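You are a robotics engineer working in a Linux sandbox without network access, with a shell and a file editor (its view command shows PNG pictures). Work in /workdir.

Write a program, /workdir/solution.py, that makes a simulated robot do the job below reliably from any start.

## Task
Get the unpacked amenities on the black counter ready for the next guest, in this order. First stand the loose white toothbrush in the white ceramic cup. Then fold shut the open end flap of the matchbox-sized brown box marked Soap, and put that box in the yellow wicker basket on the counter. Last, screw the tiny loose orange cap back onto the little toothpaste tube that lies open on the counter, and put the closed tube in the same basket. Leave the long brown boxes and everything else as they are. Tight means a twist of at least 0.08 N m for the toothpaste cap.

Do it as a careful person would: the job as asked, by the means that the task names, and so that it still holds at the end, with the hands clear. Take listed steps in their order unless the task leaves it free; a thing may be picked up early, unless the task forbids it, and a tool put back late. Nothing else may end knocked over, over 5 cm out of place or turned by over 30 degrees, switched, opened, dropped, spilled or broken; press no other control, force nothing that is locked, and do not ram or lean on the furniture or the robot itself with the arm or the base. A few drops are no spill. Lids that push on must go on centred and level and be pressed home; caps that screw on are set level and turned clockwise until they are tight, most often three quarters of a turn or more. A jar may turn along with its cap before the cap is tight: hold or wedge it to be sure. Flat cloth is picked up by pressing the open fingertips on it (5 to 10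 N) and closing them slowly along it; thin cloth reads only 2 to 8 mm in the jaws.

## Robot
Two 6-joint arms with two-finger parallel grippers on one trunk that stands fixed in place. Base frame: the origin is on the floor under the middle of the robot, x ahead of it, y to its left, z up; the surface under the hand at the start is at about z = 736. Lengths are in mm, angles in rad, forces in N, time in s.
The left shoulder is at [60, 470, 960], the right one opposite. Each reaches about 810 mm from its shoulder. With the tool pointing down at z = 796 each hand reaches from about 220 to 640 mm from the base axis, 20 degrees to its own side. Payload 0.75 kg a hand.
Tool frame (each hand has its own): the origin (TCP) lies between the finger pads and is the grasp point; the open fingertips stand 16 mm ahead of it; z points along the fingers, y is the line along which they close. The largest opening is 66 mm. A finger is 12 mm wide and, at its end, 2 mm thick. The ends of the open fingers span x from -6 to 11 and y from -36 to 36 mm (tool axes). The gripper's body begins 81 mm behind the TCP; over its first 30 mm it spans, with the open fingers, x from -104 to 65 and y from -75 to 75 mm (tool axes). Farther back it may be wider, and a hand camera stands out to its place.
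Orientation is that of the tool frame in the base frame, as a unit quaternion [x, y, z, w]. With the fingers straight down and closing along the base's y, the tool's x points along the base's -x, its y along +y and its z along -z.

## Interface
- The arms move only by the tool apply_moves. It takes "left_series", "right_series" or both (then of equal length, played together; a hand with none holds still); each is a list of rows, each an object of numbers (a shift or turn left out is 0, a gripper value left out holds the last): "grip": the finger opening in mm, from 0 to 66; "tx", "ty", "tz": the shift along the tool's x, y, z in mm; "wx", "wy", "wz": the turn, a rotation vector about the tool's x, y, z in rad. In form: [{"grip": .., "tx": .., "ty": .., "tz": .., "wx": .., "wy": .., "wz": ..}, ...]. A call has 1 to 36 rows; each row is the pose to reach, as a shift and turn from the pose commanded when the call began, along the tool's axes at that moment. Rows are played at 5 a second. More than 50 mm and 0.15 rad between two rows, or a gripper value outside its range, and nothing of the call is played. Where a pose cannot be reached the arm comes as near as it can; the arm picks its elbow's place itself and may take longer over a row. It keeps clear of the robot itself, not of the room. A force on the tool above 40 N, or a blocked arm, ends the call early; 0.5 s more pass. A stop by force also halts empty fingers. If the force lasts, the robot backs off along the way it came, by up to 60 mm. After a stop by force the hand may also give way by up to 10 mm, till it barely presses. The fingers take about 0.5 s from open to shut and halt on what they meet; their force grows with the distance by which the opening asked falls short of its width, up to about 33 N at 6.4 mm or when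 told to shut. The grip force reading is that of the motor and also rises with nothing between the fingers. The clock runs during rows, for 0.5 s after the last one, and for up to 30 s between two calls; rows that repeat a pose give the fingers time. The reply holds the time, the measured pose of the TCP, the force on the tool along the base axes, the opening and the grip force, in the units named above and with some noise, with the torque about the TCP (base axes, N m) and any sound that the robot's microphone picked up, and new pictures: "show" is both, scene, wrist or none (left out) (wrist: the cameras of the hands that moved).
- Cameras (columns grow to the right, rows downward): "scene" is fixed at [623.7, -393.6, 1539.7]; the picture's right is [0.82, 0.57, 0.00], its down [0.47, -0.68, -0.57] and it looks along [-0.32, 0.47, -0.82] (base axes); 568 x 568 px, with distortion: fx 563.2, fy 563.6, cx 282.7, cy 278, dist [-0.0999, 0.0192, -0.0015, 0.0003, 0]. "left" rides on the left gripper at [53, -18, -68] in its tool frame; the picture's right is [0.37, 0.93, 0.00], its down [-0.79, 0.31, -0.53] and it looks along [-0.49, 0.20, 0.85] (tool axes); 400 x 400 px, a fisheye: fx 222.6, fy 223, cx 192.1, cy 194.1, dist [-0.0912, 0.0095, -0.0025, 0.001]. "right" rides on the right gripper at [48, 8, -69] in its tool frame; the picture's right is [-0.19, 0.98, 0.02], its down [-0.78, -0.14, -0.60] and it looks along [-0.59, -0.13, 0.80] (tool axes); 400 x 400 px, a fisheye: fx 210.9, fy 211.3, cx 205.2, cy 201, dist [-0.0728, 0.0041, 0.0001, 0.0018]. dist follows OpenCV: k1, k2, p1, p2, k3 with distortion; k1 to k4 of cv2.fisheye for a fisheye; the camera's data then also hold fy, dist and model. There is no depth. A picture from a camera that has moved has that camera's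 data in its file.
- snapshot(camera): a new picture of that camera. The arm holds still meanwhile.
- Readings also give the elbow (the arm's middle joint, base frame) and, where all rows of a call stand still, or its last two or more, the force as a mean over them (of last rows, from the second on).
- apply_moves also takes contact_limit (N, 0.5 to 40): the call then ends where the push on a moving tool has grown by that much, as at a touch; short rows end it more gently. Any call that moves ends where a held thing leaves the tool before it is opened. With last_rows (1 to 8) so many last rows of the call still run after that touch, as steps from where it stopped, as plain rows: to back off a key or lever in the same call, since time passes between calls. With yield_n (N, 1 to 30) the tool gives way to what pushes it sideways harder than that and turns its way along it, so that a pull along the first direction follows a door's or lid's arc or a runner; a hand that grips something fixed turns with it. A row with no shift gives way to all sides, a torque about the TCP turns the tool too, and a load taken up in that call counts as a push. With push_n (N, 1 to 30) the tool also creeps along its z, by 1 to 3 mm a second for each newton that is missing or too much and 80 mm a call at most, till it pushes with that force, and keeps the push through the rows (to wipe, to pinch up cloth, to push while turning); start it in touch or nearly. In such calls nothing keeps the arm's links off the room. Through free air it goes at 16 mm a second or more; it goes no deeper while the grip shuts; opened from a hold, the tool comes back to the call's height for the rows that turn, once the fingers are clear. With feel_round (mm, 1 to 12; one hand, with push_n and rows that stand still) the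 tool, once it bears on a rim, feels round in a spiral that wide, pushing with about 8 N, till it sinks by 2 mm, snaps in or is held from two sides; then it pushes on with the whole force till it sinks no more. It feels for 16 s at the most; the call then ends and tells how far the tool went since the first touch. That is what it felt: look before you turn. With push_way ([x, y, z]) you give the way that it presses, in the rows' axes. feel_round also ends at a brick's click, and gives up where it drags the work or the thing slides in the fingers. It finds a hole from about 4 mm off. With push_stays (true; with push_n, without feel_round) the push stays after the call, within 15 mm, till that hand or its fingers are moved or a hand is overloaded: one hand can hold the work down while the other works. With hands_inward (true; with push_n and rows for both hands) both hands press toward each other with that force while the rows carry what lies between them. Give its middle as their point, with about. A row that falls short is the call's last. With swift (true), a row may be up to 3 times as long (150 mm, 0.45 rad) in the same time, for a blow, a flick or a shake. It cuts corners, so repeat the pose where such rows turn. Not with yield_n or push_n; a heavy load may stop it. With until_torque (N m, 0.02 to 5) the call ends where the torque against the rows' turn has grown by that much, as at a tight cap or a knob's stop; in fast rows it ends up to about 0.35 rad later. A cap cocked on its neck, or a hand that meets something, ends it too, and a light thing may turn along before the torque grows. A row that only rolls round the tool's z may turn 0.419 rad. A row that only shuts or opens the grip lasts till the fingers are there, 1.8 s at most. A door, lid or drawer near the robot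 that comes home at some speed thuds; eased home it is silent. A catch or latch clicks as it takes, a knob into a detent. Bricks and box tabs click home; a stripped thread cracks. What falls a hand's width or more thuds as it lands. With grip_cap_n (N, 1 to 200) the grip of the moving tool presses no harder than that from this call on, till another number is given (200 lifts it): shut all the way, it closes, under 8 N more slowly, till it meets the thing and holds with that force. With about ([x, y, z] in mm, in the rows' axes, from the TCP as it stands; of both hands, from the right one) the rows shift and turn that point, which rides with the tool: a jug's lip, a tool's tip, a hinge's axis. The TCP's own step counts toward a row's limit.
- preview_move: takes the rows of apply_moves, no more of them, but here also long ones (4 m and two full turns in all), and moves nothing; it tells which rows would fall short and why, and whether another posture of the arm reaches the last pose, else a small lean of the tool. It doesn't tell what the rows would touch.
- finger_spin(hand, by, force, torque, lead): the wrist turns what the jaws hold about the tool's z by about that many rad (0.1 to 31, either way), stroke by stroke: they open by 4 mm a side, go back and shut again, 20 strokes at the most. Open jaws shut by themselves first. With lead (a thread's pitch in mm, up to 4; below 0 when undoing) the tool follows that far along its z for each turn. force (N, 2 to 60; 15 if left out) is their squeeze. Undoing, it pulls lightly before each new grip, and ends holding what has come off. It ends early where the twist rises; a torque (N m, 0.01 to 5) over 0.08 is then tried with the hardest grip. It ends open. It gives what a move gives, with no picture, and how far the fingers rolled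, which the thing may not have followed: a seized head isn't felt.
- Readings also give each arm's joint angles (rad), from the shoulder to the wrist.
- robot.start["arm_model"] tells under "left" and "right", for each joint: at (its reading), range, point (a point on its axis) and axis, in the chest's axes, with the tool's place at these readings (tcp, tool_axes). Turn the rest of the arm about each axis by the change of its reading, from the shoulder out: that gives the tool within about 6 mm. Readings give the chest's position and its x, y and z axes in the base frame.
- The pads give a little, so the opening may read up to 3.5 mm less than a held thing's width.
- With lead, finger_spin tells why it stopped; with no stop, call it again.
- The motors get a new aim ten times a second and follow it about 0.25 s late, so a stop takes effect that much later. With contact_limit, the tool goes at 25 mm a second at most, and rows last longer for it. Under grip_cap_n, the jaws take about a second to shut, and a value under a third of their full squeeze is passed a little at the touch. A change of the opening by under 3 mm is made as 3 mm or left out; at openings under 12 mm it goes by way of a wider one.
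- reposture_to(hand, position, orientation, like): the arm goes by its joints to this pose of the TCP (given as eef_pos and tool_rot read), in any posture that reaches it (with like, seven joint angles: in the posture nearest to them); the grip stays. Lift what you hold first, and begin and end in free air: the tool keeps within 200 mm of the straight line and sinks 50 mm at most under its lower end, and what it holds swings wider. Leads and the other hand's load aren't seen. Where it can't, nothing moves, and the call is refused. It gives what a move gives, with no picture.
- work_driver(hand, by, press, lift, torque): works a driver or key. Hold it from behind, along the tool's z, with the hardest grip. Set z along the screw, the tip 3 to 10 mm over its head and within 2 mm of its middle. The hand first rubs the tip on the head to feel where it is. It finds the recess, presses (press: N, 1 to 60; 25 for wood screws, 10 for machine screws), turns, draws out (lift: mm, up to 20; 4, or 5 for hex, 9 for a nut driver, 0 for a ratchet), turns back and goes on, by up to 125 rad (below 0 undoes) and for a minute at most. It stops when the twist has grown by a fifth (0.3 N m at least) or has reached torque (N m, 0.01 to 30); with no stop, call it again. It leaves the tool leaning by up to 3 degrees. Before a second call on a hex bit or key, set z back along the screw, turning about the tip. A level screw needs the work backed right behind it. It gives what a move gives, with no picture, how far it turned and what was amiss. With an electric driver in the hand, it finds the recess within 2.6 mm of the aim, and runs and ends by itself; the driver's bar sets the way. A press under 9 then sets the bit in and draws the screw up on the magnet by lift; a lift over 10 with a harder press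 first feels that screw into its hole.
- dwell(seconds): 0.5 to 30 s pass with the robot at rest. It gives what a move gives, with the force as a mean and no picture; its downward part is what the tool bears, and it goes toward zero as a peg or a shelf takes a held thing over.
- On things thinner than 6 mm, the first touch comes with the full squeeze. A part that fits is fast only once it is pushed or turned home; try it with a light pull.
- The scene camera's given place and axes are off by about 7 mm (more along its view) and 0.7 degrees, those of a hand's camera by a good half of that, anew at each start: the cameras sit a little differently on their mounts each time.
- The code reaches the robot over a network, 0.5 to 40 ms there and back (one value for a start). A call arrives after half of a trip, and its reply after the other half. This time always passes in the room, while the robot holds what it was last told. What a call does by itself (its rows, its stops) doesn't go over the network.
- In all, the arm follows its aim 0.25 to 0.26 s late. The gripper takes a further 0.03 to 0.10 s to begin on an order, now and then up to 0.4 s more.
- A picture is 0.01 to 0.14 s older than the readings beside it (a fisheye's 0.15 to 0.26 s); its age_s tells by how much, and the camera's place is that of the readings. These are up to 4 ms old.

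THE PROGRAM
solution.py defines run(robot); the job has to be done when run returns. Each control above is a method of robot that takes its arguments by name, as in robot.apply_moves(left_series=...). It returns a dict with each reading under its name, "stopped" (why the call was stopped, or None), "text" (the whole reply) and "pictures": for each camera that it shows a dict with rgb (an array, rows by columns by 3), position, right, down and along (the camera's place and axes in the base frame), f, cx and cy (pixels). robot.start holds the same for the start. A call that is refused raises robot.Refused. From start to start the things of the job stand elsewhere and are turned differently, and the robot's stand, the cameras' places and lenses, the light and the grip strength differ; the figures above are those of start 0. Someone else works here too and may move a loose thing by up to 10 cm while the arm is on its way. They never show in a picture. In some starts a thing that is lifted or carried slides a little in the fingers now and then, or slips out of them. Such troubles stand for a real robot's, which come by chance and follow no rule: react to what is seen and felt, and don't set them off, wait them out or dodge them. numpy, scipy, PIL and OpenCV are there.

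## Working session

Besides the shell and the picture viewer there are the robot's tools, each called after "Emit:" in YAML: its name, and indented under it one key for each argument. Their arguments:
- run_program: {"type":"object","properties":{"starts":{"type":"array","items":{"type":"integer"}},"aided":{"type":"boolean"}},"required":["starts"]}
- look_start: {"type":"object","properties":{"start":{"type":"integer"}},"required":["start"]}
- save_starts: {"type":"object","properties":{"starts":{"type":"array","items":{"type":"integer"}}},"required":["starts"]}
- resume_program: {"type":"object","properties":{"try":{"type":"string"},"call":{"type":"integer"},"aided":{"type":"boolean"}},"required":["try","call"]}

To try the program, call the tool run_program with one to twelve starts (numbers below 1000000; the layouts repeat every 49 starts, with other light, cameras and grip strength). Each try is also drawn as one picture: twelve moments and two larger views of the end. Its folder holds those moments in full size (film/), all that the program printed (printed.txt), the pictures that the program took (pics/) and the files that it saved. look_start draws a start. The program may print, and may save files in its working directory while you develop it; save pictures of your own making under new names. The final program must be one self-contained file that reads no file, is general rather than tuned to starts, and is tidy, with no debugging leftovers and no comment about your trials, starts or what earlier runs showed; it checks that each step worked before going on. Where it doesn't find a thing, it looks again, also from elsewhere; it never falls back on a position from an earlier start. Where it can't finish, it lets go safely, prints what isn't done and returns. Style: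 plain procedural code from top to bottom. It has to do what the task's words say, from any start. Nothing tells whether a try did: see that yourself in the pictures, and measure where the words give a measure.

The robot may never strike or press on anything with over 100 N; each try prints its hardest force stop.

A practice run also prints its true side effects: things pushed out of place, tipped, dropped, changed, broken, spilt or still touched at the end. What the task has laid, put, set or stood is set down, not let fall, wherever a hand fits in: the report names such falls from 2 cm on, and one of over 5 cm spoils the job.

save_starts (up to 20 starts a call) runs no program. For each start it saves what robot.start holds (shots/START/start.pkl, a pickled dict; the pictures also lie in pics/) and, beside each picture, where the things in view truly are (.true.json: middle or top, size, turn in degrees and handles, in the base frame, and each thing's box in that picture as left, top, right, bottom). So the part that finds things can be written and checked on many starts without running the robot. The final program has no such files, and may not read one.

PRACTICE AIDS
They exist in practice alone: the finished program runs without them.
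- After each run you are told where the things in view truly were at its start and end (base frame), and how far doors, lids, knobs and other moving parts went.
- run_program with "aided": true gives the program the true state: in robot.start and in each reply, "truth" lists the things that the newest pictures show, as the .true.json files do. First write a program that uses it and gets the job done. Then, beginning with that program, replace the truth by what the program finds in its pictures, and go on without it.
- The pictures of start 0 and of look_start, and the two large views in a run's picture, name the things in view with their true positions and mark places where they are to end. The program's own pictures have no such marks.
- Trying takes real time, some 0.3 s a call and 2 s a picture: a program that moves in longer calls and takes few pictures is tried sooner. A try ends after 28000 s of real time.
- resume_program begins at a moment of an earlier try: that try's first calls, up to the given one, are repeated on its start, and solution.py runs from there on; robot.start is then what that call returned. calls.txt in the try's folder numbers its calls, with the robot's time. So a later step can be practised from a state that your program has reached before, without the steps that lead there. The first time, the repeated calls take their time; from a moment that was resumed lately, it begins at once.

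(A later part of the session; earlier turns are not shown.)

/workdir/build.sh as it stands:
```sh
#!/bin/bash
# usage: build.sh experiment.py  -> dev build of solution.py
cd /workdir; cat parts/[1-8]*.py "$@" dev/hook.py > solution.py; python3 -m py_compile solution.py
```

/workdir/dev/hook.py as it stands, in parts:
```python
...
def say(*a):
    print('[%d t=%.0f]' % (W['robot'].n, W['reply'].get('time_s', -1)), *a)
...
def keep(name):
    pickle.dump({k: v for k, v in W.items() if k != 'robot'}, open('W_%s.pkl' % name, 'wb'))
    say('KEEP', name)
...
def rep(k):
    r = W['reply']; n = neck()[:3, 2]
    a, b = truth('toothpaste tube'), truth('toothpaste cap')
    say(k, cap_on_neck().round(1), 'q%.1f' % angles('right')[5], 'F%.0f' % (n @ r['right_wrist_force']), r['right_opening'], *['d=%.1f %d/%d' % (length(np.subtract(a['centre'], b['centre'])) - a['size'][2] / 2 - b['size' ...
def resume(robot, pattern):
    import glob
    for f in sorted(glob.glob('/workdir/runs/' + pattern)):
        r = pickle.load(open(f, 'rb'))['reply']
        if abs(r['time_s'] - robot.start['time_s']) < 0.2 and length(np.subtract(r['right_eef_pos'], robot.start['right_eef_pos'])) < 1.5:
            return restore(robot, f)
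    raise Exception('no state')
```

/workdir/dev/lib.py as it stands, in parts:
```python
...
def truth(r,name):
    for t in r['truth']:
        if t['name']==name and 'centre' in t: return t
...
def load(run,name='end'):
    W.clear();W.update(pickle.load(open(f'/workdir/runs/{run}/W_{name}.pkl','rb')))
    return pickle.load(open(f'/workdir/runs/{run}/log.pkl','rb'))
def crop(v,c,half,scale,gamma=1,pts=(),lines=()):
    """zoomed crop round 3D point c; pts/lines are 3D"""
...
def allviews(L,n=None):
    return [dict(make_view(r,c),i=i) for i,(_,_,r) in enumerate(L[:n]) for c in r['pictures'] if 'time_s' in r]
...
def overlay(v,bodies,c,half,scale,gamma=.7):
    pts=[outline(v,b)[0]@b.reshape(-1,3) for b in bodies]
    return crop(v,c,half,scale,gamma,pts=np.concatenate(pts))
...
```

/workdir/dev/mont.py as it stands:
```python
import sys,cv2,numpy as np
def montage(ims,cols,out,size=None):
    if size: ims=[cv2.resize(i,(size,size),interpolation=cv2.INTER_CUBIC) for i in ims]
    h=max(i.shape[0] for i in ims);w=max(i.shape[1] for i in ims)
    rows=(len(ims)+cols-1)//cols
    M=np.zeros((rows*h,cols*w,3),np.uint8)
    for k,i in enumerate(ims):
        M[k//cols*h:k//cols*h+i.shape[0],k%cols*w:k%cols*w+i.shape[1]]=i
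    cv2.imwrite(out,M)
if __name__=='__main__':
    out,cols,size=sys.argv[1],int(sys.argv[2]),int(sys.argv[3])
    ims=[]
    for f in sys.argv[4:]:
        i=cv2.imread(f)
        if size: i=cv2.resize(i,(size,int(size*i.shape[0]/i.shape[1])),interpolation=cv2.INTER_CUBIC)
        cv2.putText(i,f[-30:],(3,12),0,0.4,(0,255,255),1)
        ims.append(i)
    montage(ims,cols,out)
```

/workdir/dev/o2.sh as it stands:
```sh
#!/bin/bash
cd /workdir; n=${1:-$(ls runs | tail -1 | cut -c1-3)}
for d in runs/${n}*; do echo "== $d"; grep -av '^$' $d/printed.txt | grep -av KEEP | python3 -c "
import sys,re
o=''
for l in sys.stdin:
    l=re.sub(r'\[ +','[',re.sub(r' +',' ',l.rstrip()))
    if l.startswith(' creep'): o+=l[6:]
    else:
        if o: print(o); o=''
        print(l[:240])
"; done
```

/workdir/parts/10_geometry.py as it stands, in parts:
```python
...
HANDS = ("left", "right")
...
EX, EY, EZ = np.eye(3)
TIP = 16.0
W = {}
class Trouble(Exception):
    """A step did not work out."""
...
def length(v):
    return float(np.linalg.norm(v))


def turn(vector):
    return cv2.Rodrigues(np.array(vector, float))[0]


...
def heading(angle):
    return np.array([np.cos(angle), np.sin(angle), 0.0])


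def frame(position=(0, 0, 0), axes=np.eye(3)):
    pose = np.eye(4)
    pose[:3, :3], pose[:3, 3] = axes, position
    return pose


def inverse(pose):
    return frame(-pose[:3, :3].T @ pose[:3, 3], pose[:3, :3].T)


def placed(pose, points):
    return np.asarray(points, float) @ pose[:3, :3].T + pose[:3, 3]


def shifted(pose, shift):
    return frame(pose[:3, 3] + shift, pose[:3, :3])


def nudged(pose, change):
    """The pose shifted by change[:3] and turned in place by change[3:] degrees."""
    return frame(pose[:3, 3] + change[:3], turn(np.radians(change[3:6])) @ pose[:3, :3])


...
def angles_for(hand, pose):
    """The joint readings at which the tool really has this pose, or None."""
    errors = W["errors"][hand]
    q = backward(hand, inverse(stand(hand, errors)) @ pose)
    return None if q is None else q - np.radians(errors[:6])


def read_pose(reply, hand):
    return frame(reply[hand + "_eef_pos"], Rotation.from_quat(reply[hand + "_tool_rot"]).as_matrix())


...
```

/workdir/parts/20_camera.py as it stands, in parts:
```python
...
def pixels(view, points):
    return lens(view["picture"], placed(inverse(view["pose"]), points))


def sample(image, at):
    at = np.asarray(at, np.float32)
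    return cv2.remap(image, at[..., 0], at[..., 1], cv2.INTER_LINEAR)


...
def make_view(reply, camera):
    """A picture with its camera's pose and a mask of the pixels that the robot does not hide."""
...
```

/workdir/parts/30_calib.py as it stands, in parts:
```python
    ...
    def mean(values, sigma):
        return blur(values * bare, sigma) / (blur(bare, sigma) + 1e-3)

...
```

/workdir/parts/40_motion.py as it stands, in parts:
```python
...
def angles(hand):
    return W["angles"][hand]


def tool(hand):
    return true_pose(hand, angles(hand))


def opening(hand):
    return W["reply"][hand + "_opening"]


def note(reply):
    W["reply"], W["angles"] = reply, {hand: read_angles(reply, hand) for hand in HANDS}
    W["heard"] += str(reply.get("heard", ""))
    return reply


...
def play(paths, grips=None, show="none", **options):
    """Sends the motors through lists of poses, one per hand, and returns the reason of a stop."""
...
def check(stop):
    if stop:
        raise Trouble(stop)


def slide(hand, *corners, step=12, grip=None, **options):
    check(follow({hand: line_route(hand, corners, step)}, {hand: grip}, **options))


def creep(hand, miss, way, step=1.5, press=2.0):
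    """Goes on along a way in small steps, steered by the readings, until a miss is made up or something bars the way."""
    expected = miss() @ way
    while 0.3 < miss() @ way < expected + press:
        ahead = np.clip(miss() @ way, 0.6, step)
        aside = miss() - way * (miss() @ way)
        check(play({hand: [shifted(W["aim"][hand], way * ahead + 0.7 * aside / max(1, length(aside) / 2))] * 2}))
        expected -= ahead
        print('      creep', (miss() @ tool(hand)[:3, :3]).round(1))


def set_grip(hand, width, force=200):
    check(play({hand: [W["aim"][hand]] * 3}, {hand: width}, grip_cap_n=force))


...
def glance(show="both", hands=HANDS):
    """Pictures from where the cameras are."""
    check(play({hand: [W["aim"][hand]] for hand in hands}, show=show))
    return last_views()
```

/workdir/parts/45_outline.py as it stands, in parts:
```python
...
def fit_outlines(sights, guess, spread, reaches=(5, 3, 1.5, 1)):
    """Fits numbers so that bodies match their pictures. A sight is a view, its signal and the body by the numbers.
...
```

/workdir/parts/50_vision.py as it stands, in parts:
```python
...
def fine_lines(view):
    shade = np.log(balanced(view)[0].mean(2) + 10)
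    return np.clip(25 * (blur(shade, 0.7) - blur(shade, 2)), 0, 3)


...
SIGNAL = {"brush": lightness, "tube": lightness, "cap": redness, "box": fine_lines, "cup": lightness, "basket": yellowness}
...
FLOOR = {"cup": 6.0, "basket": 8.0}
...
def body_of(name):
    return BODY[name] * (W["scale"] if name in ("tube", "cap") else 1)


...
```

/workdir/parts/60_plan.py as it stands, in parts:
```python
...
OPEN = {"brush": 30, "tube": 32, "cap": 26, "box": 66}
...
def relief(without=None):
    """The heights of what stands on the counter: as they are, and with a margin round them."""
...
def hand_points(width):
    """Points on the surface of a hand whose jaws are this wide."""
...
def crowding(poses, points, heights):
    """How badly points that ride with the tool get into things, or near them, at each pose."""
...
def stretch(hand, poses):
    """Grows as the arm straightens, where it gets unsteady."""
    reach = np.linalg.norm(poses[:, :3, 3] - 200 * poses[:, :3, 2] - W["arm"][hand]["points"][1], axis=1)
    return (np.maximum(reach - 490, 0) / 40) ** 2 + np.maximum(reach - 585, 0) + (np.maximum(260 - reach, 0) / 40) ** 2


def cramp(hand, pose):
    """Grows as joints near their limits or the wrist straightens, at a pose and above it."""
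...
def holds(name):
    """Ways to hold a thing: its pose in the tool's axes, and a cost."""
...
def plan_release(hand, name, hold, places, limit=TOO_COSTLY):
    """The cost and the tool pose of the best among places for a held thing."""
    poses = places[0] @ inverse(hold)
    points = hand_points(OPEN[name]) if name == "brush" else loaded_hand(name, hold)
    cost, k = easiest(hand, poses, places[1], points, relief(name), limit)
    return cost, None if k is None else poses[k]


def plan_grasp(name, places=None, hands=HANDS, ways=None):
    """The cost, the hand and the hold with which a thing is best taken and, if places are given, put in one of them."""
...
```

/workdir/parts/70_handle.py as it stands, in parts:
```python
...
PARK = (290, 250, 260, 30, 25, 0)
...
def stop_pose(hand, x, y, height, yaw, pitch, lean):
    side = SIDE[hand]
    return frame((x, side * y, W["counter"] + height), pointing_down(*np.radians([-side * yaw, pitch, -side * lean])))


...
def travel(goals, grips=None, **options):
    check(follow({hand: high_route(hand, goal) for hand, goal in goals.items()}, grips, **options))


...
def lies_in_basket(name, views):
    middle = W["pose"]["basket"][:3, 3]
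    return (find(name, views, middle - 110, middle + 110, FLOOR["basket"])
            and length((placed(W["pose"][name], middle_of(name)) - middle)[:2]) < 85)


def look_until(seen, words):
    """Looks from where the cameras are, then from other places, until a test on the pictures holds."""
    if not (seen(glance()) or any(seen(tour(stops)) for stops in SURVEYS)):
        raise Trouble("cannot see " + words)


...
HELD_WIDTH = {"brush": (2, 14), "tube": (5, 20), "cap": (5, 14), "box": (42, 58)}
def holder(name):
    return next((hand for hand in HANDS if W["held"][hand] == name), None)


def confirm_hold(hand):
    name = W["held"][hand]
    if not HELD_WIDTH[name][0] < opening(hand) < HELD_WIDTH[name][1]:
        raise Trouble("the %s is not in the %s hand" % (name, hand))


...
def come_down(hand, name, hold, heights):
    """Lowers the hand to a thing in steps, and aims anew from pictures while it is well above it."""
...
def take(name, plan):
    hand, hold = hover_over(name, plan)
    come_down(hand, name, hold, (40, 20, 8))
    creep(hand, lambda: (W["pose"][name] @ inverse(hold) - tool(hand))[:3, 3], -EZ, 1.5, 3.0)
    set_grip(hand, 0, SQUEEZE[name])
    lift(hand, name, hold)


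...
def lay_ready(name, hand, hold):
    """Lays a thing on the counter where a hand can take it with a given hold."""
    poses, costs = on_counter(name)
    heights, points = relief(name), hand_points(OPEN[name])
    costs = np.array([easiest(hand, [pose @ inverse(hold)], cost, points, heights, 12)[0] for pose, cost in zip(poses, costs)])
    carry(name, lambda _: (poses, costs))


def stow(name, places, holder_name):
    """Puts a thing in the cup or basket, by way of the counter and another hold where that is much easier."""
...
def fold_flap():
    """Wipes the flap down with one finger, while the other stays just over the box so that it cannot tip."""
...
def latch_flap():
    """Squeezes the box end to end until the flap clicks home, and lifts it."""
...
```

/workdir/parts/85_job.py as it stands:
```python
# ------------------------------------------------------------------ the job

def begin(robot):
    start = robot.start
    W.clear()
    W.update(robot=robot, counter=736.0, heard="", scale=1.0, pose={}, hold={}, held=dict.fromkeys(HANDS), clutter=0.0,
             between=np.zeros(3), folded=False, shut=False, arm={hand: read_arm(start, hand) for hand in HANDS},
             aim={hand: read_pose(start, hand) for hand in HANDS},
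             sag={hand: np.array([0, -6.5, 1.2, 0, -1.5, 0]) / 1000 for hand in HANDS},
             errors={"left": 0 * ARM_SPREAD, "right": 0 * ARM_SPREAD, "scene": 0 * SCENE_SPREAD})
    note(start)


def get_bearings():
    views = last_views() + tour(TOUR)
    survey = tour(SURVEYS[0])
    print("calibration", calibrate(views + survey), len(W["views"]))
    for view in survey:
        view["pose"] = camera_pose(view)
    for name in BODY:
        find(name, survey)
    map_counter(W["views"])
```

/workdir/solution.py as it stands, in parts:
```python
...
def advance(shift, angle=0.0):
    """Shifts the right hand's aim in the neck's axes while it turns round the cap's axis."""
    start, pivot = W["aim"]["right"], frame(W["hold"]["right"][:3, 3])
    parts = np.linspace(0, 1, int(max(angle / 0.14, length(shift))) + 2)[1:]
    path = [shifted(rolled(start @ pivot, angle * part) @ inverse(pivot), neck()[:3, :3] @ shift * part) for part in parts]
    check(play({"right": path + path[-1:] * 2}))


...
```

```bash
cd /workdir && cat > parts/80_screw.py <<'E'
# --------------------------------------------------------- closing the tube

ROLL_LIMIT = 2.85
FACE_TO_FACE = np.diag([-1.0, 1.0, -1.0])


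def rolled(pose, angle):
    return pose @ frame(axes=turn(EZ * angle))


def neck():
    """The pose of the held tube's neck, in the right hand's reckoning."""
    return shifted(tool("left") @ W["hold"]["left"], -W["between"])


def cap_on_neck():
    """Where the right hand holds the cap's mouth, in the neck's axes."""
    return (inverse(neck()) @ tool("right") @ W["hold"]["right"])[:3, 3]


def facing(tube, gap, roll=None):
    """The right hand's pose with the cap's mouth a gap before the neck: at a roll angle, or with its camera on top."""
    pose = tube @ frame(EZ * gap, FACE_TO_FACE)
    q = angles_for("right", pose @ frame(-EZ * TIP))
    if roll is not None and q is not None:
        pose = rolled(pose, roll - q[5])
    return pose @ frame(-W["hold"]["right"][:3, 3])


def meeting_place():
    """A pose for the tube, neck raised toward the right hand, at which both hands have room."""
    poses = np.array([frame((x, y, W["counter"] + height), turn(EZ * yaw) @ turn(EY * tilt)) for x, y, height, yaw, tilt in
                      itertools.product((350, 320, 290), (25, 0), (120, 150, 180), np.radians((-90, -80)), np.radians((55, 62)))])
    heights, points = relief(), hand_points(OPEN["cap"])
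    rights = poses @ frame(EZ * 20, FACE_TO_FACE)
    costs = (np.max([crowding(rolled(rights, roll), points, heights) for roll in np.arange(0, 6.2, 0.4)], 0)
             + stretch("right", rights) + [cramp("right", pose) for pose in rights] + (poses[:, 2, 3] - W["counter"]) / 100)
    _, goal = plan_release("left", "tube", W["hold"]["left"], (poses, costs))
    if goal is None:
        raise Trouble("the hands have no room to meet")
    return goal @ W["hold"]["left"]


def measure_pair(views, spread, reaches):
    """Fits the tube's place in the fingers, the cap's in the fingers or on the neck, and the offset between the hands.

    Returns how much of the cap's outline the last pictures show in that place."""
    cap_hand = holder("cap") or "left"

    def held(x):
        tube = W["hold"]["left"] @ nudged(frame(-23 * EZ), np.append(x[:5], 0)) @ frame(23 * EZ)
        in_fingers = nudged(W["hold"]["right"], np.array([*x[5:8], 0, x[8], 0]))
        return {"tube": tube, "cap": in_fingers if cap_hand == "right" else tube @ frame(EZ * (W["depth"] + x[7]))}

    def sight(view, name, hand):
        across = (hand == "right") - (view["camera"] == "right")
        return dict(view, clear=view["framed"]), SIGNAL[name](view), lambda x: placed(
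            shifted(view["hands"][hand][0] @ held(x)[name], (W["between"] + x[9:]) * across), body_of(name))

    sights = [sight(view, name, hand) for name, hand in (("tube", "left"), ("cap", cap_hand)) for view in views]
    x, support = fit_outlines(sights, np.zeros(12), spread * np.array([1, 0.5, 2, 2, 4, 2, 0.3, 2, 2, 1, 1, 1]), reaches)
    print('  fit', x.round(1), np.round(support[len(views) - 2:len(views)] + support[-2:], 2))
    x[8] = 0
    W["hold"] = {**W["hold"], cap_hand: held(x)["cap"], "left": held(x)["tube"]}
    W["between"] = W["between"] + x[9:]
    W["depth"] = cap_on_neck()[2] if cap_hand == "right" else W["depth"] + x[7]
    return np.mean(support[-2:])


def take_tube():
    """The left hand takes the tube with its neck toward the hand's camera."""
    def plan():
        return plan_grasp("tube", None, ["left"], ways)

    ways = [(hold, cost) for hold, cost in holds("tube") if hold[0, 2] > 0 and hold[2, 2] > 0.3]
    if plan()[0] > 5:
        lay_ready("tube", "left", ways[-1][0])
    take("tube", plan)


def roll_to(angle):
    start = W["aim"]["right"]
    by = angle - angles("right")[5]
    check(play({"right": [rolled(start, part) for part in np.linspace(0, by, int(abs(by) / 0.25) + 2)[1:]]}))


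def advance(shift, angle=0.0):
    """Shifts the right hand's aim in the neck's axes while it turns round the cap's axis, slowly at the end."""
    start, pivot = W["aim"]["right"], frame(W["hold"]["right"][:3, 3])
    parts = 1 - np.linspace(1, 0, int(angle / 0.07) + 2)[1:] ** 2
    path = [shifted(rolled(start @ pivot, angle * part) @ inverse(pivot), neck()[:3, :3] @ shift * part) for part in parts]
    check(play({"right": path + path[-1:]}))


def bring_together():
    """Brings the cap before the neck and measures both at several turns of the wrist."""
    W["between"], views, place = np.zeros(3), [], meeting_place()
    travel({"right": facing(place, 60)})
    slide("left", place @ inverse(W["hold"]["left"]))
    on_top = angles("right")[5]
    for gap, roll in ((25, 0), (12, -0.7), (10, 0.4), (10, 0)):
        slide("right", facing(neck(), gap, on_top + roll), step=5)
        views += glance("wrist")
        measure_pair(views, *((3, (8, 5, 3, 2, 1)) if gap > 20 else (1, (3, 2, 1))))


def push_on(aside):
    """Moves the cap onto the neck in small steps, steered by the readings, until it lags behind them."""
    expected = np.inf
    for _ in range(16):
        off = cap_on_neck() - aside
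        if off[2] < -3.2 or off[2] > expected + 2:
            break
        expected = (off[2] if off[2] > 2.5 else min(expected, off[2])) - 1
        advance(-0.7 * np.clip(off, -2, 2) * (1, 1, 0) - EZ)


def seat_cap():
    """Slips the cap over the neck. Where it rests on the rim instead, it is tried a little to each side."""
    roll = angles("right")[5]
    for trial in range(14):
        aside = np.sqrt(trial) * heading(2.4 * trial) * (0.55, 0.25, 0)
        slide("right", facing(neck() @ frame(aside), 5, roll), step=3)
        push_on(aside)
        rep('pushed %s' % aside.round(1))
        measure_pair(glance("wrist"), 0.3, (2, 1))
        rep('seen')
        if W["depth"] < -0.7 and length(cap_on_neck()[:2]) < 2.5:
            return
        slide("right", facing(neck(), 11, roll), step=3, free=False)
        measure_pair(glance("wrist"), 0.3, (3, 2, 1))
    raise Trouble("the cap does not go on the neck")


def twist():
    """The torque against the right wrist's turn, as a mean of several readings."""
    readings = [W["reply"]] + [note(W["robot"].dwell(seconds=0.5)) for _ in range(3)]
    return -np.mean([read_pose(reply, "right")[:3, 2] @ reply["right_wrist_torque"] for reply in readings])


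def stroke():
    """Turns the cap as far as the wrist goes. Tells whether it is tight."""
    rest = neck(); n = 0
    while angles("right")[5] < ROLL_LIMIT - 0.25:
        angle = min(0.95, ROLL_LIMIT - angles("right")[5])
        advance(-EZ * 0.3 * angle, angle)
        T = twist()
        rep('turn %s T %.2f' % ((inverse(rest) @ neck())[:3, 3].round(1), T))
        n += T > 0.24
        if n > 1:
            return True
    return False


def let_cap_go():
    """Opens the right hand, draws it back and looks whether the cap stays on the neck."""
    set_grip("right", OPEN["cap"])
    W["held"]["right"] = None
    slide("right", facing(neck(), W["depth"] + 18, angles("right")[5]), step=4, rest=0, free=False)
    roll_to(angles_for("right", facing(neck(), 18))[5])
    print(measure_pair(glance("wrist"), 1, (4, 2, 1)), W['depth']); rep('off')


def regrip():
    W["hold"]["right"] = frame((1.5, 0, TIP + 2.5), FACE_TO_FACE)
    roll_to(-ROLL_LIMIT)
    for gap in (10, 4, 0):
        slide("right", facing(neck(), W["depth"] + gap, -ROLL_LIMIT), step=4)
    set_grip("right", 0)
    W["held"]["right"] = "cap"
    confirm_hold("right")


E
python3 - <<'E'
p='/workdir/parts/70_handle.py';s=open(p).read()
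s=s.replace('''    come_down(hand, name, hold, (40, 20, 8))
    creep(hand, lambda: (W["pose"][name] @ inverse(hold) - tool(hand))[:3, 3], -EZ, 1.5, 3.0)
''','''    come_down(hand, name, hold, (40, 20, 9, 3, 0))
''')
open(p,'w').write(s)
p='/workdir/parts/40_motion.py';s=open(p).read()
s=s[:s.index('def creep')]+s[s.index('def set_grip'):]
open(p,'w').write(s)
E
cat > exp/e27.py <<'E'
def run(robot):
    resume(robot, '033*/W_held.pkl'); W['depth'] = 0
    bring_together(); print(W['hold']['right'][:3, 3], W['scale']); keep('near')
    seat_cap(); keep('seated')
    for k in range(4):
        tight = stroke()
        let_cap_go()
        if tight: break
        regrip(); rep('shut')
    keep('tight')
E
./build.sh exp/e27.py
```

```text
(no output)
```

Emit:
resume_program:
  try: "033_start8"
  call: 34
  aided: true

```text
start 8: the program ran to its end; ended at 334 s after 138 calls; force stops 0; side effects: toothpaste is still touched; toothpaste/cap is still touched; picture: runs/035_start8/film.png
truly, at the start (base frame, mm): toothbrush middle [387.0, -154.0, 740.0], turned -8.0 degrees; toothbrush cup top [585.0, -196.0, 739.0], turned -100.0 degrees; right end flap middle [352.0, 120.0, 755.0], turned to 129.3 degrees (shut 0.0, open 165.0); soap box middle [345.0, 152.0, 741.0], turned -78.0 degrees; counter basket middle [524.0, 1.0, 768.0], turned -170.0 degrees; toothpaste tube middle [359.0, -57.0, 740.0], turned 4.0 degrees; toothpaste cap middle [324.0, -70.0, 739.0], turned -75.0 degrees; toothbrush cup middle [585.0, -196.0, 783.0], turned -100.0 degrees; shampoo bottle cap middle [589.0, 228.0, 801.0], turned -93.0 degrees; small shampoo bottle middle [589.0, 228.0, 769.0], turned -93.0 degrees; body wash bottle cap middle [600.0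, 309.0, 801.0], turned -98.0 degrees; lotion bottle cap middle [595.0, 361.0, 801.0], turned -5.0 degrees; small body wash bottle middle [600.0, 309.0, 769.0], turned -98.0 degrees; comb box middle [668.0, -215.0, 739.0], turned 96.0 degrees; small lotion bottle middle [595.0, 361.0, 769.0], turned -5.0 degrees
truly, at the end (base frame, mm): toothbrush middle [387.0, -154.0, 740.0], turned -8.0 degrees; right end flap middle [352.0, 120.0, 755.0], turned to 129.3 degrees (shut 0.0, open 165.0); soap box middle [345.0, 152.0, 741.0], turned -78.0 degrees; counter basket middle [524.0, 1.0, 768.0], turned -170.0 degrees; toothpaste tube middle [348.0, 54.0, 835.0], turned 0.0 degrees; toothpaste cap middle [349.0, 27.0, 848.0], turned -98.0 degrees; soap bar middle [345.0, 152.0, 741.0], turned -78.0 degrees; left end flap middle [340.0, 177.0, 741.0], turned to -0.0 degrees (shut 0.0, open 165.0); shampoo bottle cap middle [589.0, 228.0, 801.0], turned -93.0 degrees; small shampoo bottle middle [589.0, 228.0, 769.0], turned -93.0 degrees; toothbrush cup middle [585.0, -196.0, 783.0], turned -100.0 degrees; body wash bottle cap middle [600.0, 309.0, 801.0], turned -98.0 degrees; left end flap middle [658.0, -119.0, 739.0], turned to -0.0 degrees (shut 0.0, open 165.0); small body wash bottle middle [600.0, 309.0, 769.0], turned -98.0 degrees; lotion bottle cap middle [595.0, 361.0, 801.0], turned -5.0 degrees; small lotion bottle middle [595.0, 361.0, 769.0], turned -5.0 degrees
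truly, parts that move: right end flap turns from 0 (shut) to 165 (open) degrees: 129.3 at the start, 129.3 to 129.3 on the way, 129.3 at the end; right end flap turns from 0 (shut) to 165 (open) degrees: 129.3 at the start, 129.3 to 129.3 on the way, 129.3 at the end; right end flap turns from 0 (shut) to 165 (open) degrees: -0 at the start, -0 to -0 on the way, -0 at the end; spray bottle trigger turns from 0 (shut) to 20 (open) degrees: -0 at the start, -0 to -0 on the way, -0 at the end; left end flap turns from 0 (shut) to 165 (open) degrees: -0 at the start, -0 to -0 on the way, -0 at the end; right end flap turns from 0 (shut) to 165 (open) degrees: -0 at the start, -0 to -0 on the way, -0 at the end; left end flap turns from 0 (shut) to 165 (open) degrees: -0 at the start, -0 to -0 on the way, -0 at the end; left end flap turns from 0 (shut) to 165 (open) degrees: -0 at the start, -0 to -0 on the way, -0 at the end
```

Emit:
resume_program:
  try: "033_start2"
  call: 58
  aided: true

```text
start 2: the program ran to its end; ended at 375 s after 140 calls; force stops 0; side effects: toothpaste is still touched; toothpaste/cap is still touched; picture: runs/036_start2/film.png
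truly, at the start (base frame, mm): toothbrush middle [438.0, -175.0, 735.0], turned 14.0 degrees; toothbrush cup top [645.0, -149.0, 735.0], turned -101.0 degrees; right end flap middle [395.0, 125.0, 750.0], turned to 122.0 degrees (shut 0.0, open 165.0); soap box middle [401.0, 158.0, 737.0], turned -100.0 degrees; counter basket middle [596.0, 70.0, 764.0], turned 95.0 degrees; toothpaste tube middle [428.0, -33.0, 736.0], turned 5.0 degrees; toothpaste cap middle [390.0, -53.0, 735.0], turned -104.0 degrees; shampoo bottle cap middle [655.0, 253.0, 797.0], turned -92.0 degrees
truly, at the end (base frame, mm): toothbrush middle [438.0, -175.0, 735.0], turned 14.0 degrees; toothbrush cup top [645.0, -149.0, 735.0], turned -101.0 degrees; right end flap middle [395.0, 125.0, 750.0], turned to 122.0 degrees (shut 0.0, open 165.0); soap box middle [401.0, 158.0, 737.0], turned -100.0 degrees; counter basket middle [596.0, 70.0, 764.0], turned 95.0 degrees; toothpaste tube middle [349.0, 58.0, 828.0], turned -95.0 degrees; toothpaste cap middle [350.0, 27.0, 839.0], turned -173.0 degrees; soap bar middle [401.0, 158.0, 736.0], turned -100.0 degrees; toothbrush cup middle [645.0, -149.0, 779.0], turned -101.0 degrees; shampoo bottle cap middle [655.0, 253.0, 797.0], turned -92.0 degrees; small shampoo bottle middle [655.0, 253.0, 765.0], turned -92.0 degrees; body wash bottle cap middle [659.0, 332.0, 797.0], turned -84.0 degrees; small body wash bottle middle [659.0, 332.0, 765.0], turned -84.0 degrees; lotion bottle cap middle [637.0, 397.0, 797.0], turned -71.0 degrees; small lotion bottle middle [637.0, 397.0, 765.0], turned -71.0 degrees
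truly, parts that move: right end flap turns from 0 (shut) to 165 (open) degrees: 122 at the start, 122 to 122 on the way, 122 at the end; left end flap turns from 0 (shut) to 165 (open) degrees: -0 at the start, -0 to -0 on the way, -0 at the end
```

```bash
cd /workdir && dev/o2.sh 035; dev/o2.sh 036
```

```text
== runs/035_start8
 fit [1.1 0.3 1.1 1.4 0.1 -1.1 0. 1.5 2.7 -0.5 -1.1 1.8] [0.77 0.92 0.86 0.91]
 fit [-0.2 0. 0. -0. -0.2 0.2 0.2 -0.7 -0. -0.3 0.7 -0.7] [0.74 0.93 0.9 0.48]
 fit [-0.1 -0. -0. 0. -0. 0.1 0.2 -0.1 0. -0.1 0.2 -0.2] [0.75 0.87 0.93 0.74]
 fit [-0.1 0. -0. -0. -0.1 -0. 0. 0. 0.4 -0. 0. 0. ] [0.79 0.86 0.92 0.92]
[-2.02 0.43 16.86] 0.959846643192935
[21 t=135] pushed [0. 0. 0.] [-0. -0.1 -1.8] q0.8 F15 9.6
 fit [-0.1 -0. -0.4 -0.2 -0.9 -0.8 -0. -0.1 -0. -0. -0. -0.1] [0.66 0.75 0.63 0.89]
[22 t=136] seen [1.2 -0.3 -1.4] q0.8 F15 9.6 d=-2.4 62/61
[26 t=142] turn [0.5 0.3 -0.7] T 0.08 [1.1 -1. -2. ] q1.8 F14 9.6
[30 t=149] turn [0.6 1.1 -1.3] T 0.10 [0.2 -1.7 -2. ] q2.7 F11 9.6
 fit [0.7 -0. 0.1 0.4 1.1 0. 0. -0.7 0. 0.2 -0.1 0.5] [0.71 0.57 0.82 0.95]
0.8822685778141022 -2.0787008425689852
[34 t=155] off [2. 2.2 17.5] q0.8 F-8 25.6 d=-3.2 62/62
[39 t=165] shut [0.1 0.3 -2.1] q-2.8 F12 9.4
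[43 t=172] turn [0.1 0.7 -0.7] T -0.04 [0.1 -0.9 -2.3] q-1.9 F14 9.4
[47 t=178] turn [0.2 1.2 -0.7] T -0.03 [-0.9 -1.3 -2.8] q-0.9 F10 9.4
[51 t=185] turn [-0. 1.8 -0.9] T 0.05 [-1.9 -1.1 -3. ] q0.0 F7 9.4
[55 t=191] turn [-0.2 2.1 -1.2] T -0.04 [-1.9 -0.2 -3.4] q0.9 F4 9.4
[59 t=198] turn [0.3 1.5 -1.2] T -0.02 [-1.4 0.7 -3.5] q1.9 F3 9.4
[63 t=205] turn [1.4 0.5 -1.2] T 0.18 [-0.4 0.8 -3.9] q2.8 F4 9.4
 fit [-0.2 -0.1 -0.2 0.2 0.6 0. -0. -1.6 0. -0.2 -0.3 0.2] [0.66 0.52 0.83 0.93]
0.880296915769577 -3.6543355362918346
[67 t=211] off [-2.5 -1.1 17.1] q0.7 F-9 25.5 d=-4.6 62/62
[72 t=221] shut [-0.1 0.3 -3.3] q-2.8 F14 9.4
[76 t=228] turn [-0.4 1.2 -0.3] T 0.09 [0.1 -0.7 -3.5] q-1.9 F10 9.4
[80 t=234] turn [-0.5 1.7 -0.6] T -0.04 [-0.4 -1.4 -3.7] q-0.9 F11 9.4
[84 t=241] turn [-0.4 1.5 -1.1] T 0.06 [-1.3 -0.8 -3.9] q0.0 F6 9.4
[88 t=248] turn [-0.4 1.6 -1. ] T 0.07 [-2.1 0.1 -4.3] q0.9 F5 9.4
[92 t=254] turn [-0.4 1.3 -0.8] T 0.24 [-1.3 1.8 -4.5] q1.9 F2 9.6
[96 t=261] turn [0.4 0.9 -1. ] T 0.22 [-0.1 0.6 -5. ] q2.8 F7 9.6
 fit [-0.1 0.2 0. 0.1 0.5 0. 0. -1.1 -0. 0.1 -0.1 0.3] [0.74 0.5 0.77 0.95]
0.8605015575885773 -4.719455414370206
[100 t=267] off [-3.1 -1.4 14.8] q0.7 F-8 25.6 d=-5.5 63/63
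[105 t=278] shut [-0.3 0.2 -4.7] q-2.8 F13 9.6
[109 t=284] turn [-0.1 0.3 -0.2] T 0.11 [-0.2 -0.4 -5.1] q-1.9 F13 9.6
[113 t=291] turn [-0.2 0.6 -0.4] T 0.24 [-1. -0.3 -5.2] q-1.0 F9 9.4
[117 t=297] turn [-0.2 0.6 -0.5] T 0.23 [-0.4 0.4 -5.8] q-0.0 F10 9.6
[121 t=304] turn [-0.5 1.9 -1. ] T 0.28 [-1.3 -0.2 -6.3] q0.9 F7 9.6
[125 t=311] turn [-0.3 2.2 -1.2] T 0.09 [-0.8 -0.4 -6.7] q1.9 F7 9.6
[129 t=317] turn [0.5 1. -1.2] T 0.21 [-0.5 -0.2 -7.3] q2.8 F2 9.6
 fit [0.3 -0.2 -0.1 -0.1 0.7 -0. -0. 0. -0. 0.1 -0.2 0.1] [0.72 0.56 0.77 0.95]
0.8587533235549927 -4.689111637750382
[133 t=323] off [-3.7 -2. 13.8] q0.7 F-9 25.6 d=-5.0 63/63
[138 t=334] shut [-0.7 0.4 -4.8] q-2.8 F11 9.6
== runs/036_start2
 fit [-0.1 1.4 0.3 5.1 4.3 1.4 0.5 -2. 4.8 -1.3 1.6 -1.8] [0.59 0.93 0.92 0.9 ]
 fit [0. 0. -0.1 0.2 -0.5 -1.2 -0.1 1. 1.6 0.3 -0.7 0.9] [0.59 0.77 0.93 0.9 ]
 fit [-0.4 0. -0. 0.2 1.3 0. -0. 0.3 1.9 0. -0.3 0.2] [0.63 0.67 0.85 0.58]
 fit [-0.9 0.2 -0. 0.8 3.2 0. -0. -0.1 2.6 -0. 0. -0. ] [0.58 0.75 0.93 0.84]
[-0.25 0.35 15.23] 0.9922979620835152
[23 t=178] pushed [0. 0. 0.] [0.2 0.8 -2.2] q0.8 F15 10.5
 fit [-0.2 -0.2 -0.2 0.2 1.6 -0.4 0. -0.5 0. 0.1 -0.2 -0. ] [0.56 0.55 0.67 0.79]
[24 t=179] seen [0.2 1.1 -1.3] q0.8 F15 10.5 d=-2.6 67/69
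[28 t=186] turn [0.4 0. -0.5] T 0.12 [0.5 1.1 -1.5] q1.8 F16 10.5
[32 t=192] turn [0.3 0.3 -0.8] T -0.05 [0.9 0.5 -1.5] q2.7 F16 10.5
 fit [0.6 -0.3 0.2 -1.9 -2.4 -0. -0. -0.7 0. -0.5 0.7 0.3] [0.59 0.38 0.66 0.95]
0.8042193949222565 -2.011842547455627
[36 t=198] off [3.1 -1. 15.9] q0.4 F-11 25.5 d=-2.6 67/67
[41 t=208] shut [-0.6 -0.3 -1.6] q-2.8 F14 10.5
[45 t=215] turn [0. -0.1 0.1] T 0.09 [-0.1 0.5 -2.1] q-1.9 F11 10.5
[49 t=221] turn [0. 0. -0.] T -0.06 [0.8 0.4 -2.5] q-1.0 F12 10.5
[53 t=228] turn [-0. 0.3 -0.1] T -0.03 [1.1 -0.5 -2.8] q0.0 F14 10.5
[57 t=234] turn [0.2 1.6 -1.1] T -0.05 [0.6 -0.8 -2.7] q0.9 F10 10.5
[61 t=241] turn [0.5 1.8 -1.5] T 0.14 [0.4 -1.1 -3.3] q1.9 F2 10.5
[65 t=247] turn [2.3 0.1 -1.2] T -0.02 [0.3 -1. -3.7] q2.8 F7 10.5
 fit [0.3 -0.2 -0.4 -0.3 -1.2 -0. -0. -1.4 -0. 0.2 0.3 -0.1] [0.49 0.37 0.69 0.95]
0.8195691704750061 -3.3948878234914774
[69 t=254] off [-1.1 -2.5 16.1] q0.5 F-10 25.5 d=-3.9 68/68
[74 t=264] shut [-0.8 -0.1 -3.7] q-2.9 F11 10.5
[78 t=271] turn [0.1 -0.9 0.6] T -0.02 [0.1 0.5 -3.9] q-1.9 F13 10.5
[82 t=277] turn [0.2 -1. 0.7] T 0.01 [1.2 0.8 -4.1] q-1.0 F10 10.5
[86 t=284] turn [-0.1 -0.4 0.4] T 0.09 [2. 0.1 -4.6] q-0.0 F9 10.5
[90 t=290] turn [0.2 0.3 -0.1] T 0.16 [1.2 -0.7 -4.9] q0.9 F7 10.5
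[94 t=297] turn [0.2 1.3 -1. ] T 0.32 [1.2 -2.4 -5.3] q1.9 F6 10.5
[98 t=303] turn [2.1 -0.6 -1.1] T 0.11 [0.4 -1. -5.5] q2.8 F7 10.5
 fit [0.3 -0.2 0.4 0.4 -0.5 -0. -0. -1.6 -0. -0.4 0.6 0.1] [0.57 0.42 0.65 0.95]
0.7989892065525055 -4.95984013464345
[102 t=310] off [-3.2 -1.9 13.7] q0.5 F-13 25.5 d=-6.2 69/69
[107 t=320] shut [0.9 -0.5 -5.5] q-2.9 F15 10.5
[111 t=326] turn [0.5 -1.2 -0.5] T 0.19 [-0. 0.2 -5.7] q-1.9 F11 10.5
[115 t=333] turn [0.5 -1.3 -0.3] T 0.20 [0.5 1.5 -5.7] q-1.0 F14 10.5
[119 t=339] turn [0.1 0.3 -0.9] T 0.08 [2.4 0.5 -6.2] q-0.0 F9 10.5
[123 t=346] turn [-0.4 1.3 -1.4] T 0.14 [1.2 -0.8 -6.7] q0.9 F7 10.5
[127 t=352] turn [-0.1 1.9 -2. ] T 0.30 [0.9 -2.1 -7.2] q1.9 F3 10.5
[131 t=359] turn [1.5 -0.5 -1.8] T 0.21 [0.9 -0.3 -7.5] q2.8 F5 10.5
 fit [-0. -0.2 -0.3 0.1 -0.7 -0. -0. -0.3 -0. -0.3 0.4 -0.1] [0.55 0.4 0.61 0.95]
0.7809430956840515 -5.289001954884696
[135 t=365] off [-1.2 -1.4 12.6] q0.5 F-15 25.5 d=-5.6 70/70
[140 t=375] shut [-0.5 -0.6 -5.7] q-2.8 F14 10.5
```

```bash
cd /workdir && cat > /tmp/t.py <<'E'
exec(open('/workdir/dev/lib.py').read())
ims=[]
for run,i in (('033_start2',69),('033_start9',66),('033_start7',67),('033_start8',45)):
    L=load(run,'near');print(L[i][2]['left_opening'],W['scale'],[(j,truth(r,'toothpaste tube')['yaw'],truth(r,'toothpaste tube').get('tilt')) for j,(_,_,r) in enumerate(L[:i]) if r['pictures'] and truth(r,'toothpaste tube')][10:])
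    for c in HANDS:
        v=make_view(L[i][2],c);v=dict(v,clear=v['framed'])
        B=[placed(shifted(v['hands'][h][0]@W['hold'][h],W['between']*((h=='right')-(v['camera']=='right'))),body_of(n)) for h,n in (('left','tube'),('right','cap'))]
        ims.append(overlay(v,B,B[0][2].mean(0)*.6+.4*B[0][3].mean(0),83,1.5))
montage(ims[::2]+ims[1::2],4,'/tmp/a.png')
E
python3 /tmp/t.py
```

```text
10.5 0.9922979620835152 [(11, 5.0, 90), (12, 5.0, 90), (15, 5.0, 90), (16, 5.0, 90), (17, 5.0, 90), (37, 90.0, 93), (38, 90.0, 93), (39, 90.0, 93), (49, -88.0, 65), (50, -88.0, 65), (51, -88.0, 65), (63, -88.0, 65), (65, -88.0, 65), (67, -88.0, 65)]
12.0 1.0770182439328837 [(11, -4.0, 90), (12, -4.0, 90), (14, -4.0, 90), (15, -4.0, 90), (16, -4.0, 90), (32, -19.0, 90), (33, -19.0, 90), (34, -19.0, 90), (46, -1.0, 62), (47, -1.0, 62), (48, -1.0, 62), (60, -1.0, 63), (62, -1.0, 63), (64, -1.0, 63)]
9.9 0.9390508780591861 [(11, 6.0, 90), (12, 6.0, 90), (14, 6.0, 90), (15, 6.0, 90), (16, 6.0, 90), (33, -13.0, 90), (34, -13.0, 90), (35, -13.0, 90), (44, -27.0, 62), (45, -27.0, 62), (46, -27.0, 62), (61, -27.0, 63), (63, -27.0, 63), (65, -27.0, 63)]
11.5 0.959846643192935 [(11, 4.0, 90), (12, 4.0, 90), (15, 4.0, 90), (16, 4.0, 90), (17, 4.0, 90), (25, 1.0, 61), (26, 1.0, 61), (27, 1.0, 61), (39, 0.0, 62), (41, 0.0, 62), (43, 0.0, 62)]
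```

View /tmp/a.png

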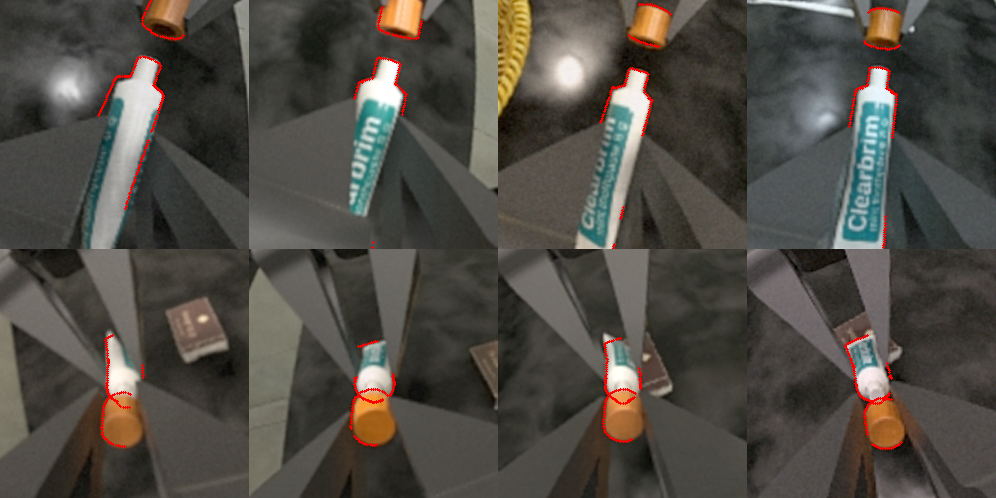

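```bash
cd /workdir && cat > /tmp/t.py <<'E'
exec(open('/workdir/dev/lib.py').read())
ims=[]
for s in (3,4,6,14):
    L=load('028_start%d'%s,'box')
    for v in W['B']:
        c=placed(W['pose']['cup'],EZ*110);d=length(c-v['pose'][:3,3]);half=95*v['picture']['f']/d
        ims.append(cv2.resize(crop(v,c,half,80/half,.8),(160,160)))
montage(ims,6,'/tmp/a.png')
E
python3 /tmp/t.py
```

```text
(no output)
```

View /tmp/a.png

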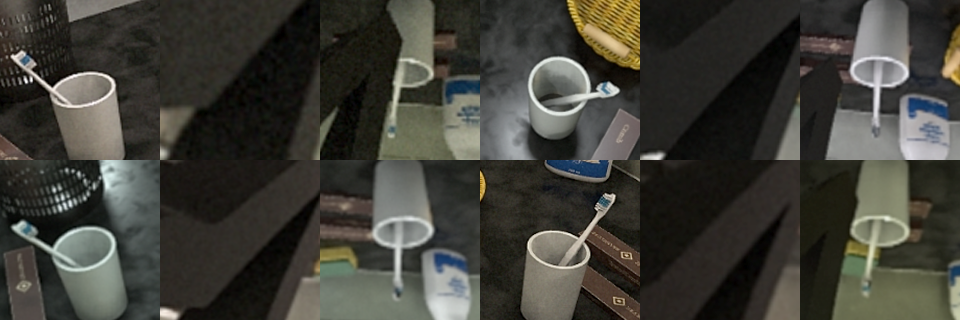

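```bash
cd /workdir && cat > /tmp/t.py <<'E'
exec(open('/workdir/dev/lib.py').read())
def score(views):
    ways=[(heading(way), heading(way + askew), rim) for way in np.radians(range(0, 360, 3)) for askew in (-0.5, -0.25, 0, 0.25, 0.5) for rim in (95,100,105)]
    stems = np.array([[-29 * foot + EZ * 7 + (29 * (way + foot) + EZ * (rim-7)) * part for part in np.linspace(1.05, 1.45, 9)] for way, foot, rim in ways])
    stems = placed(W['pose']['cup'], stems)
    S=[]
    for v in views:
        at=pixels(v,stems); S.append(np.sort(sample(fine_lines(v),at)*sample(v['free'],at),1)[:,2])
    S=np.sort(S,0)
    return S[-2].max().round(2), S[-1].max().round(2)
for s in (3,4,6,14):
    L=load('028_start%d'%s,'box')
    V=allviews(L,20)
    print(s,score(W['B']),'neg',[score([v for v in V if v['i']==i]) for i in sorted({v['i'] for v in V if v['camera']=='scene'})][:4],score([v for v in V if 10<=v['i']<=12]))
E
python3 /tmp/t.py | sed 's/np.float32//g;s/np.float64//g'
```

```text
3 ((0.01), (3.0)) neg [((0.31), (2.75)), ((0.0), (0.85)), ((0.0), (0.94))] ((0.5), (2.78))
4 ((3.0), (3.0)) neg [((0.7), (2.93)), ((0.21), (2.03)), ((0.09), (0.56))] ((0.5), (3.0))
6 ((3.0), (3.0)) neg [((0.97), (2.63)), ((0.84), (2.34)), ((0.03), (1.4))] ((0.84), (3.0))
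14 ((0.35), (3.0)) neg [((0.75), (2.79)), ((0.52), (0.74)), ((0.05), (0.58))] ((0.52), (1.96))
```

```bash
cd /workdir && python3 - <<'E'
p='parts/80_screw.py';s=open(p).read()
i=s.index('def twist')
s=s[:i]+'''def stroke():
    """Turns the cap as far as the wrist goes. Tells whether the twist stays high, as it does once the cap is tight."""
    excess = 0.0; T = []
    while angles("right")[5] < ROLL_LIMIT and excess < 0.5:
        angle = 0.06 if excess > 0.02 else min(0.5, ROLL_LIMIT + 0.05 - angles("right")[5])
        if advance(-EZ * 0.3 * angle, angle) or not holds_it("right"):
            break
        twist = -read_pose(W["reply"], "right")[:3, 2] @ W["reply"]["right_wrist_torque"]
        excess = max(0.0, excess + twist - TIGHT); T.append('%d%s' % (100 * twist, "'" * (angle < 0.1)))
    print(' T', *T)
    return excess >= 0.5


def cap_stays_on():
    """Looks with the open right hand before the neck whether the cap sits on it, and how deep."""
    roll_to(angles_for("right", facing(neck(), 18))[5])
    confirm_hold("left")
    return measure_pair(glance("wrist"), 1, (4, 2, 1)) > 0.45


def regrip():
    W["hold"]["right"] = CAP_HOLD
    roll_to(-ROLL_LIMIT)
    for gap in (10, 4, 0):
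        slide("right", facing(neck(), W["depth"] + gap, -ROLL_LIMIT), step=4)
    set_grip("right", 0)
    W["held"]["right"] = "cap"


def screw_tight():
    """Turns the cap stroke by stroke, until it is tight and is seen to be down on the tube's shoulder."""
    for _ in range(7):
        tight = stroke()
        set_grip("right", OPEN["cap"])
        W["held"]["right"] = None
        slide("right", facing(neck(), W["depth"] + 18, angles("right")[5]), step=4, rest=0, free=False)
        if not cap_stays_on():
            raise Trouble("the cap has come off the neck")
        rep('off %.1f' % W['depth'])
        if tight and W["depth"] < -4 * W["scale"]:
            return
        regrip()
    raise Trouble("the cap does not get tight")


'''
s=s.replace('''    check(play({"right": path + path[-1:]}))''','''    return play({"right": path + path[-1:]})''')
s=s.replace('''    parts = 1 - np.linspace(1, 0, int(angle / 0.07) + 2)[1:] ** 2
''','''    parts = np.linspace(0, 1, int(angle / 0.14) + 2)[1:]
''').replace("round the cap's axis, slowly at the end.","round the cap's axis.")
s=s.replace("        advance(-0.7 * np.clip(off, -2, 2) * (1, 1, 0) - EZ)","        check(advance(-0.7 * np.clip(off, -2, 2) * (1, 1, 0) - EZ))")
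s=s.replace('''FACE_TO_FACE = np.diag([-1.0, 1.0, -1.0])
''','''TIGHT = 0.12
FACE_TO_FACE = np.diag([-1.0, 1.0, -1.0])
CAP_HOLD = frame((1.5, 0, TIP + 2.5), FACE_TO_FACE)
''')
open(p,'w').write(s)

p='parts/70_handle.py';s=open(p).read()
s=s.replace('''def confirm_hold(hand):
    name = W["held"][hand]
    if not HELD_WIDTH[name][0] < opening(hand) < HELD_WIDTH[name][1]:
        raise Trouble("the %s is not in the %s hand" % (name, hand))
''','''def holds_it(hand):
    name = W["held"][hand]
    return name is not None and HELD_WIDTH[name][0] < opening(hand) < HELD_WIDTH[name][1]


def confirm_hold(hand):
    if not holds_it(hand):
        raise Trouble("the %s is not in the %s hand" % (W["held"][hand], hand))
''')
s=s.replace('''def look_until(''','''def stands_in_cup(views):
    """Whether two views agree on a light stem that leans on the cup's rim and rises above it."""
    stems = [np.outer(np.linspace(1.05, 1.45, 9), 29 * (heading(way) + heading(way + askew)) + EZ * rise)
             + EZ * FLOOR["cup"] - 29 * heading(way + askew)
             for way in np.radians(range(0, 360, 3)) for askew in np.linspace(-0.75, 0.75, 7) for rise in (89, 94, 99)]
    scores = []
    for view in views:
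        at = pixels(view, placed(W["pose"]["cup"], stems))
        scores.append(np.sort(sample(fine_lines(view), at) * sample(view["clear"], at), 1)[:, 2])
    print('  in cup', np.sort(scores, 0)[-2].max())
    return np.sort(scores, 0)[-2].max() > 1.8


def look_until(''')
open(p,'w').write(s)

p='parts/85_job.py';s=open(p).read()
s=s.replace("between=np.zeros(3), ","between=np.zeros(3), depth=0.0, ")
s+='''def stand_brush():
    stow("brush", in_cup, "cup")
    look_until(stands_in_cup, "the brush standing in the cup")
    del W["pose"]["brush"]


def shut_box():
    fold_flap()
    latch_flap()


def fill_basket(name):
    stow(name, in_basket, "basket")
    look_until(lambda views: lies_in_basket(name, views), "the %s in the basket" % name)


def close_tube():
    take_tube()
    travel({"left": shifted(meeting_place() @ inverse(W["hold"]["left"]), EY * 140)})
    take("cap", lambda: plan_grasp("cap", None, ["right"]))
    bring_together()
    seat_cap()
    del W["pose"]["cap"]
    screw_tight()
    slide("right", facing(neck(), 60))
    travel({"right": stop_pose("right", *PARK)})


'''
open(p,'w').write(s)
E
cat > exp/e28.py <<'E'
def run(robot):
    begin(robot); get_bearings(); keep('cal')
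    stand_brush(); keep('brush')
    shut_box(); fill_basket('box'); keep('box')
    close_tube(); keep('closed')
    fill_basket('tube'); say('DONE', W['debug'])
E
./build.sh exp/e28.py
```

```text
(no output)
```

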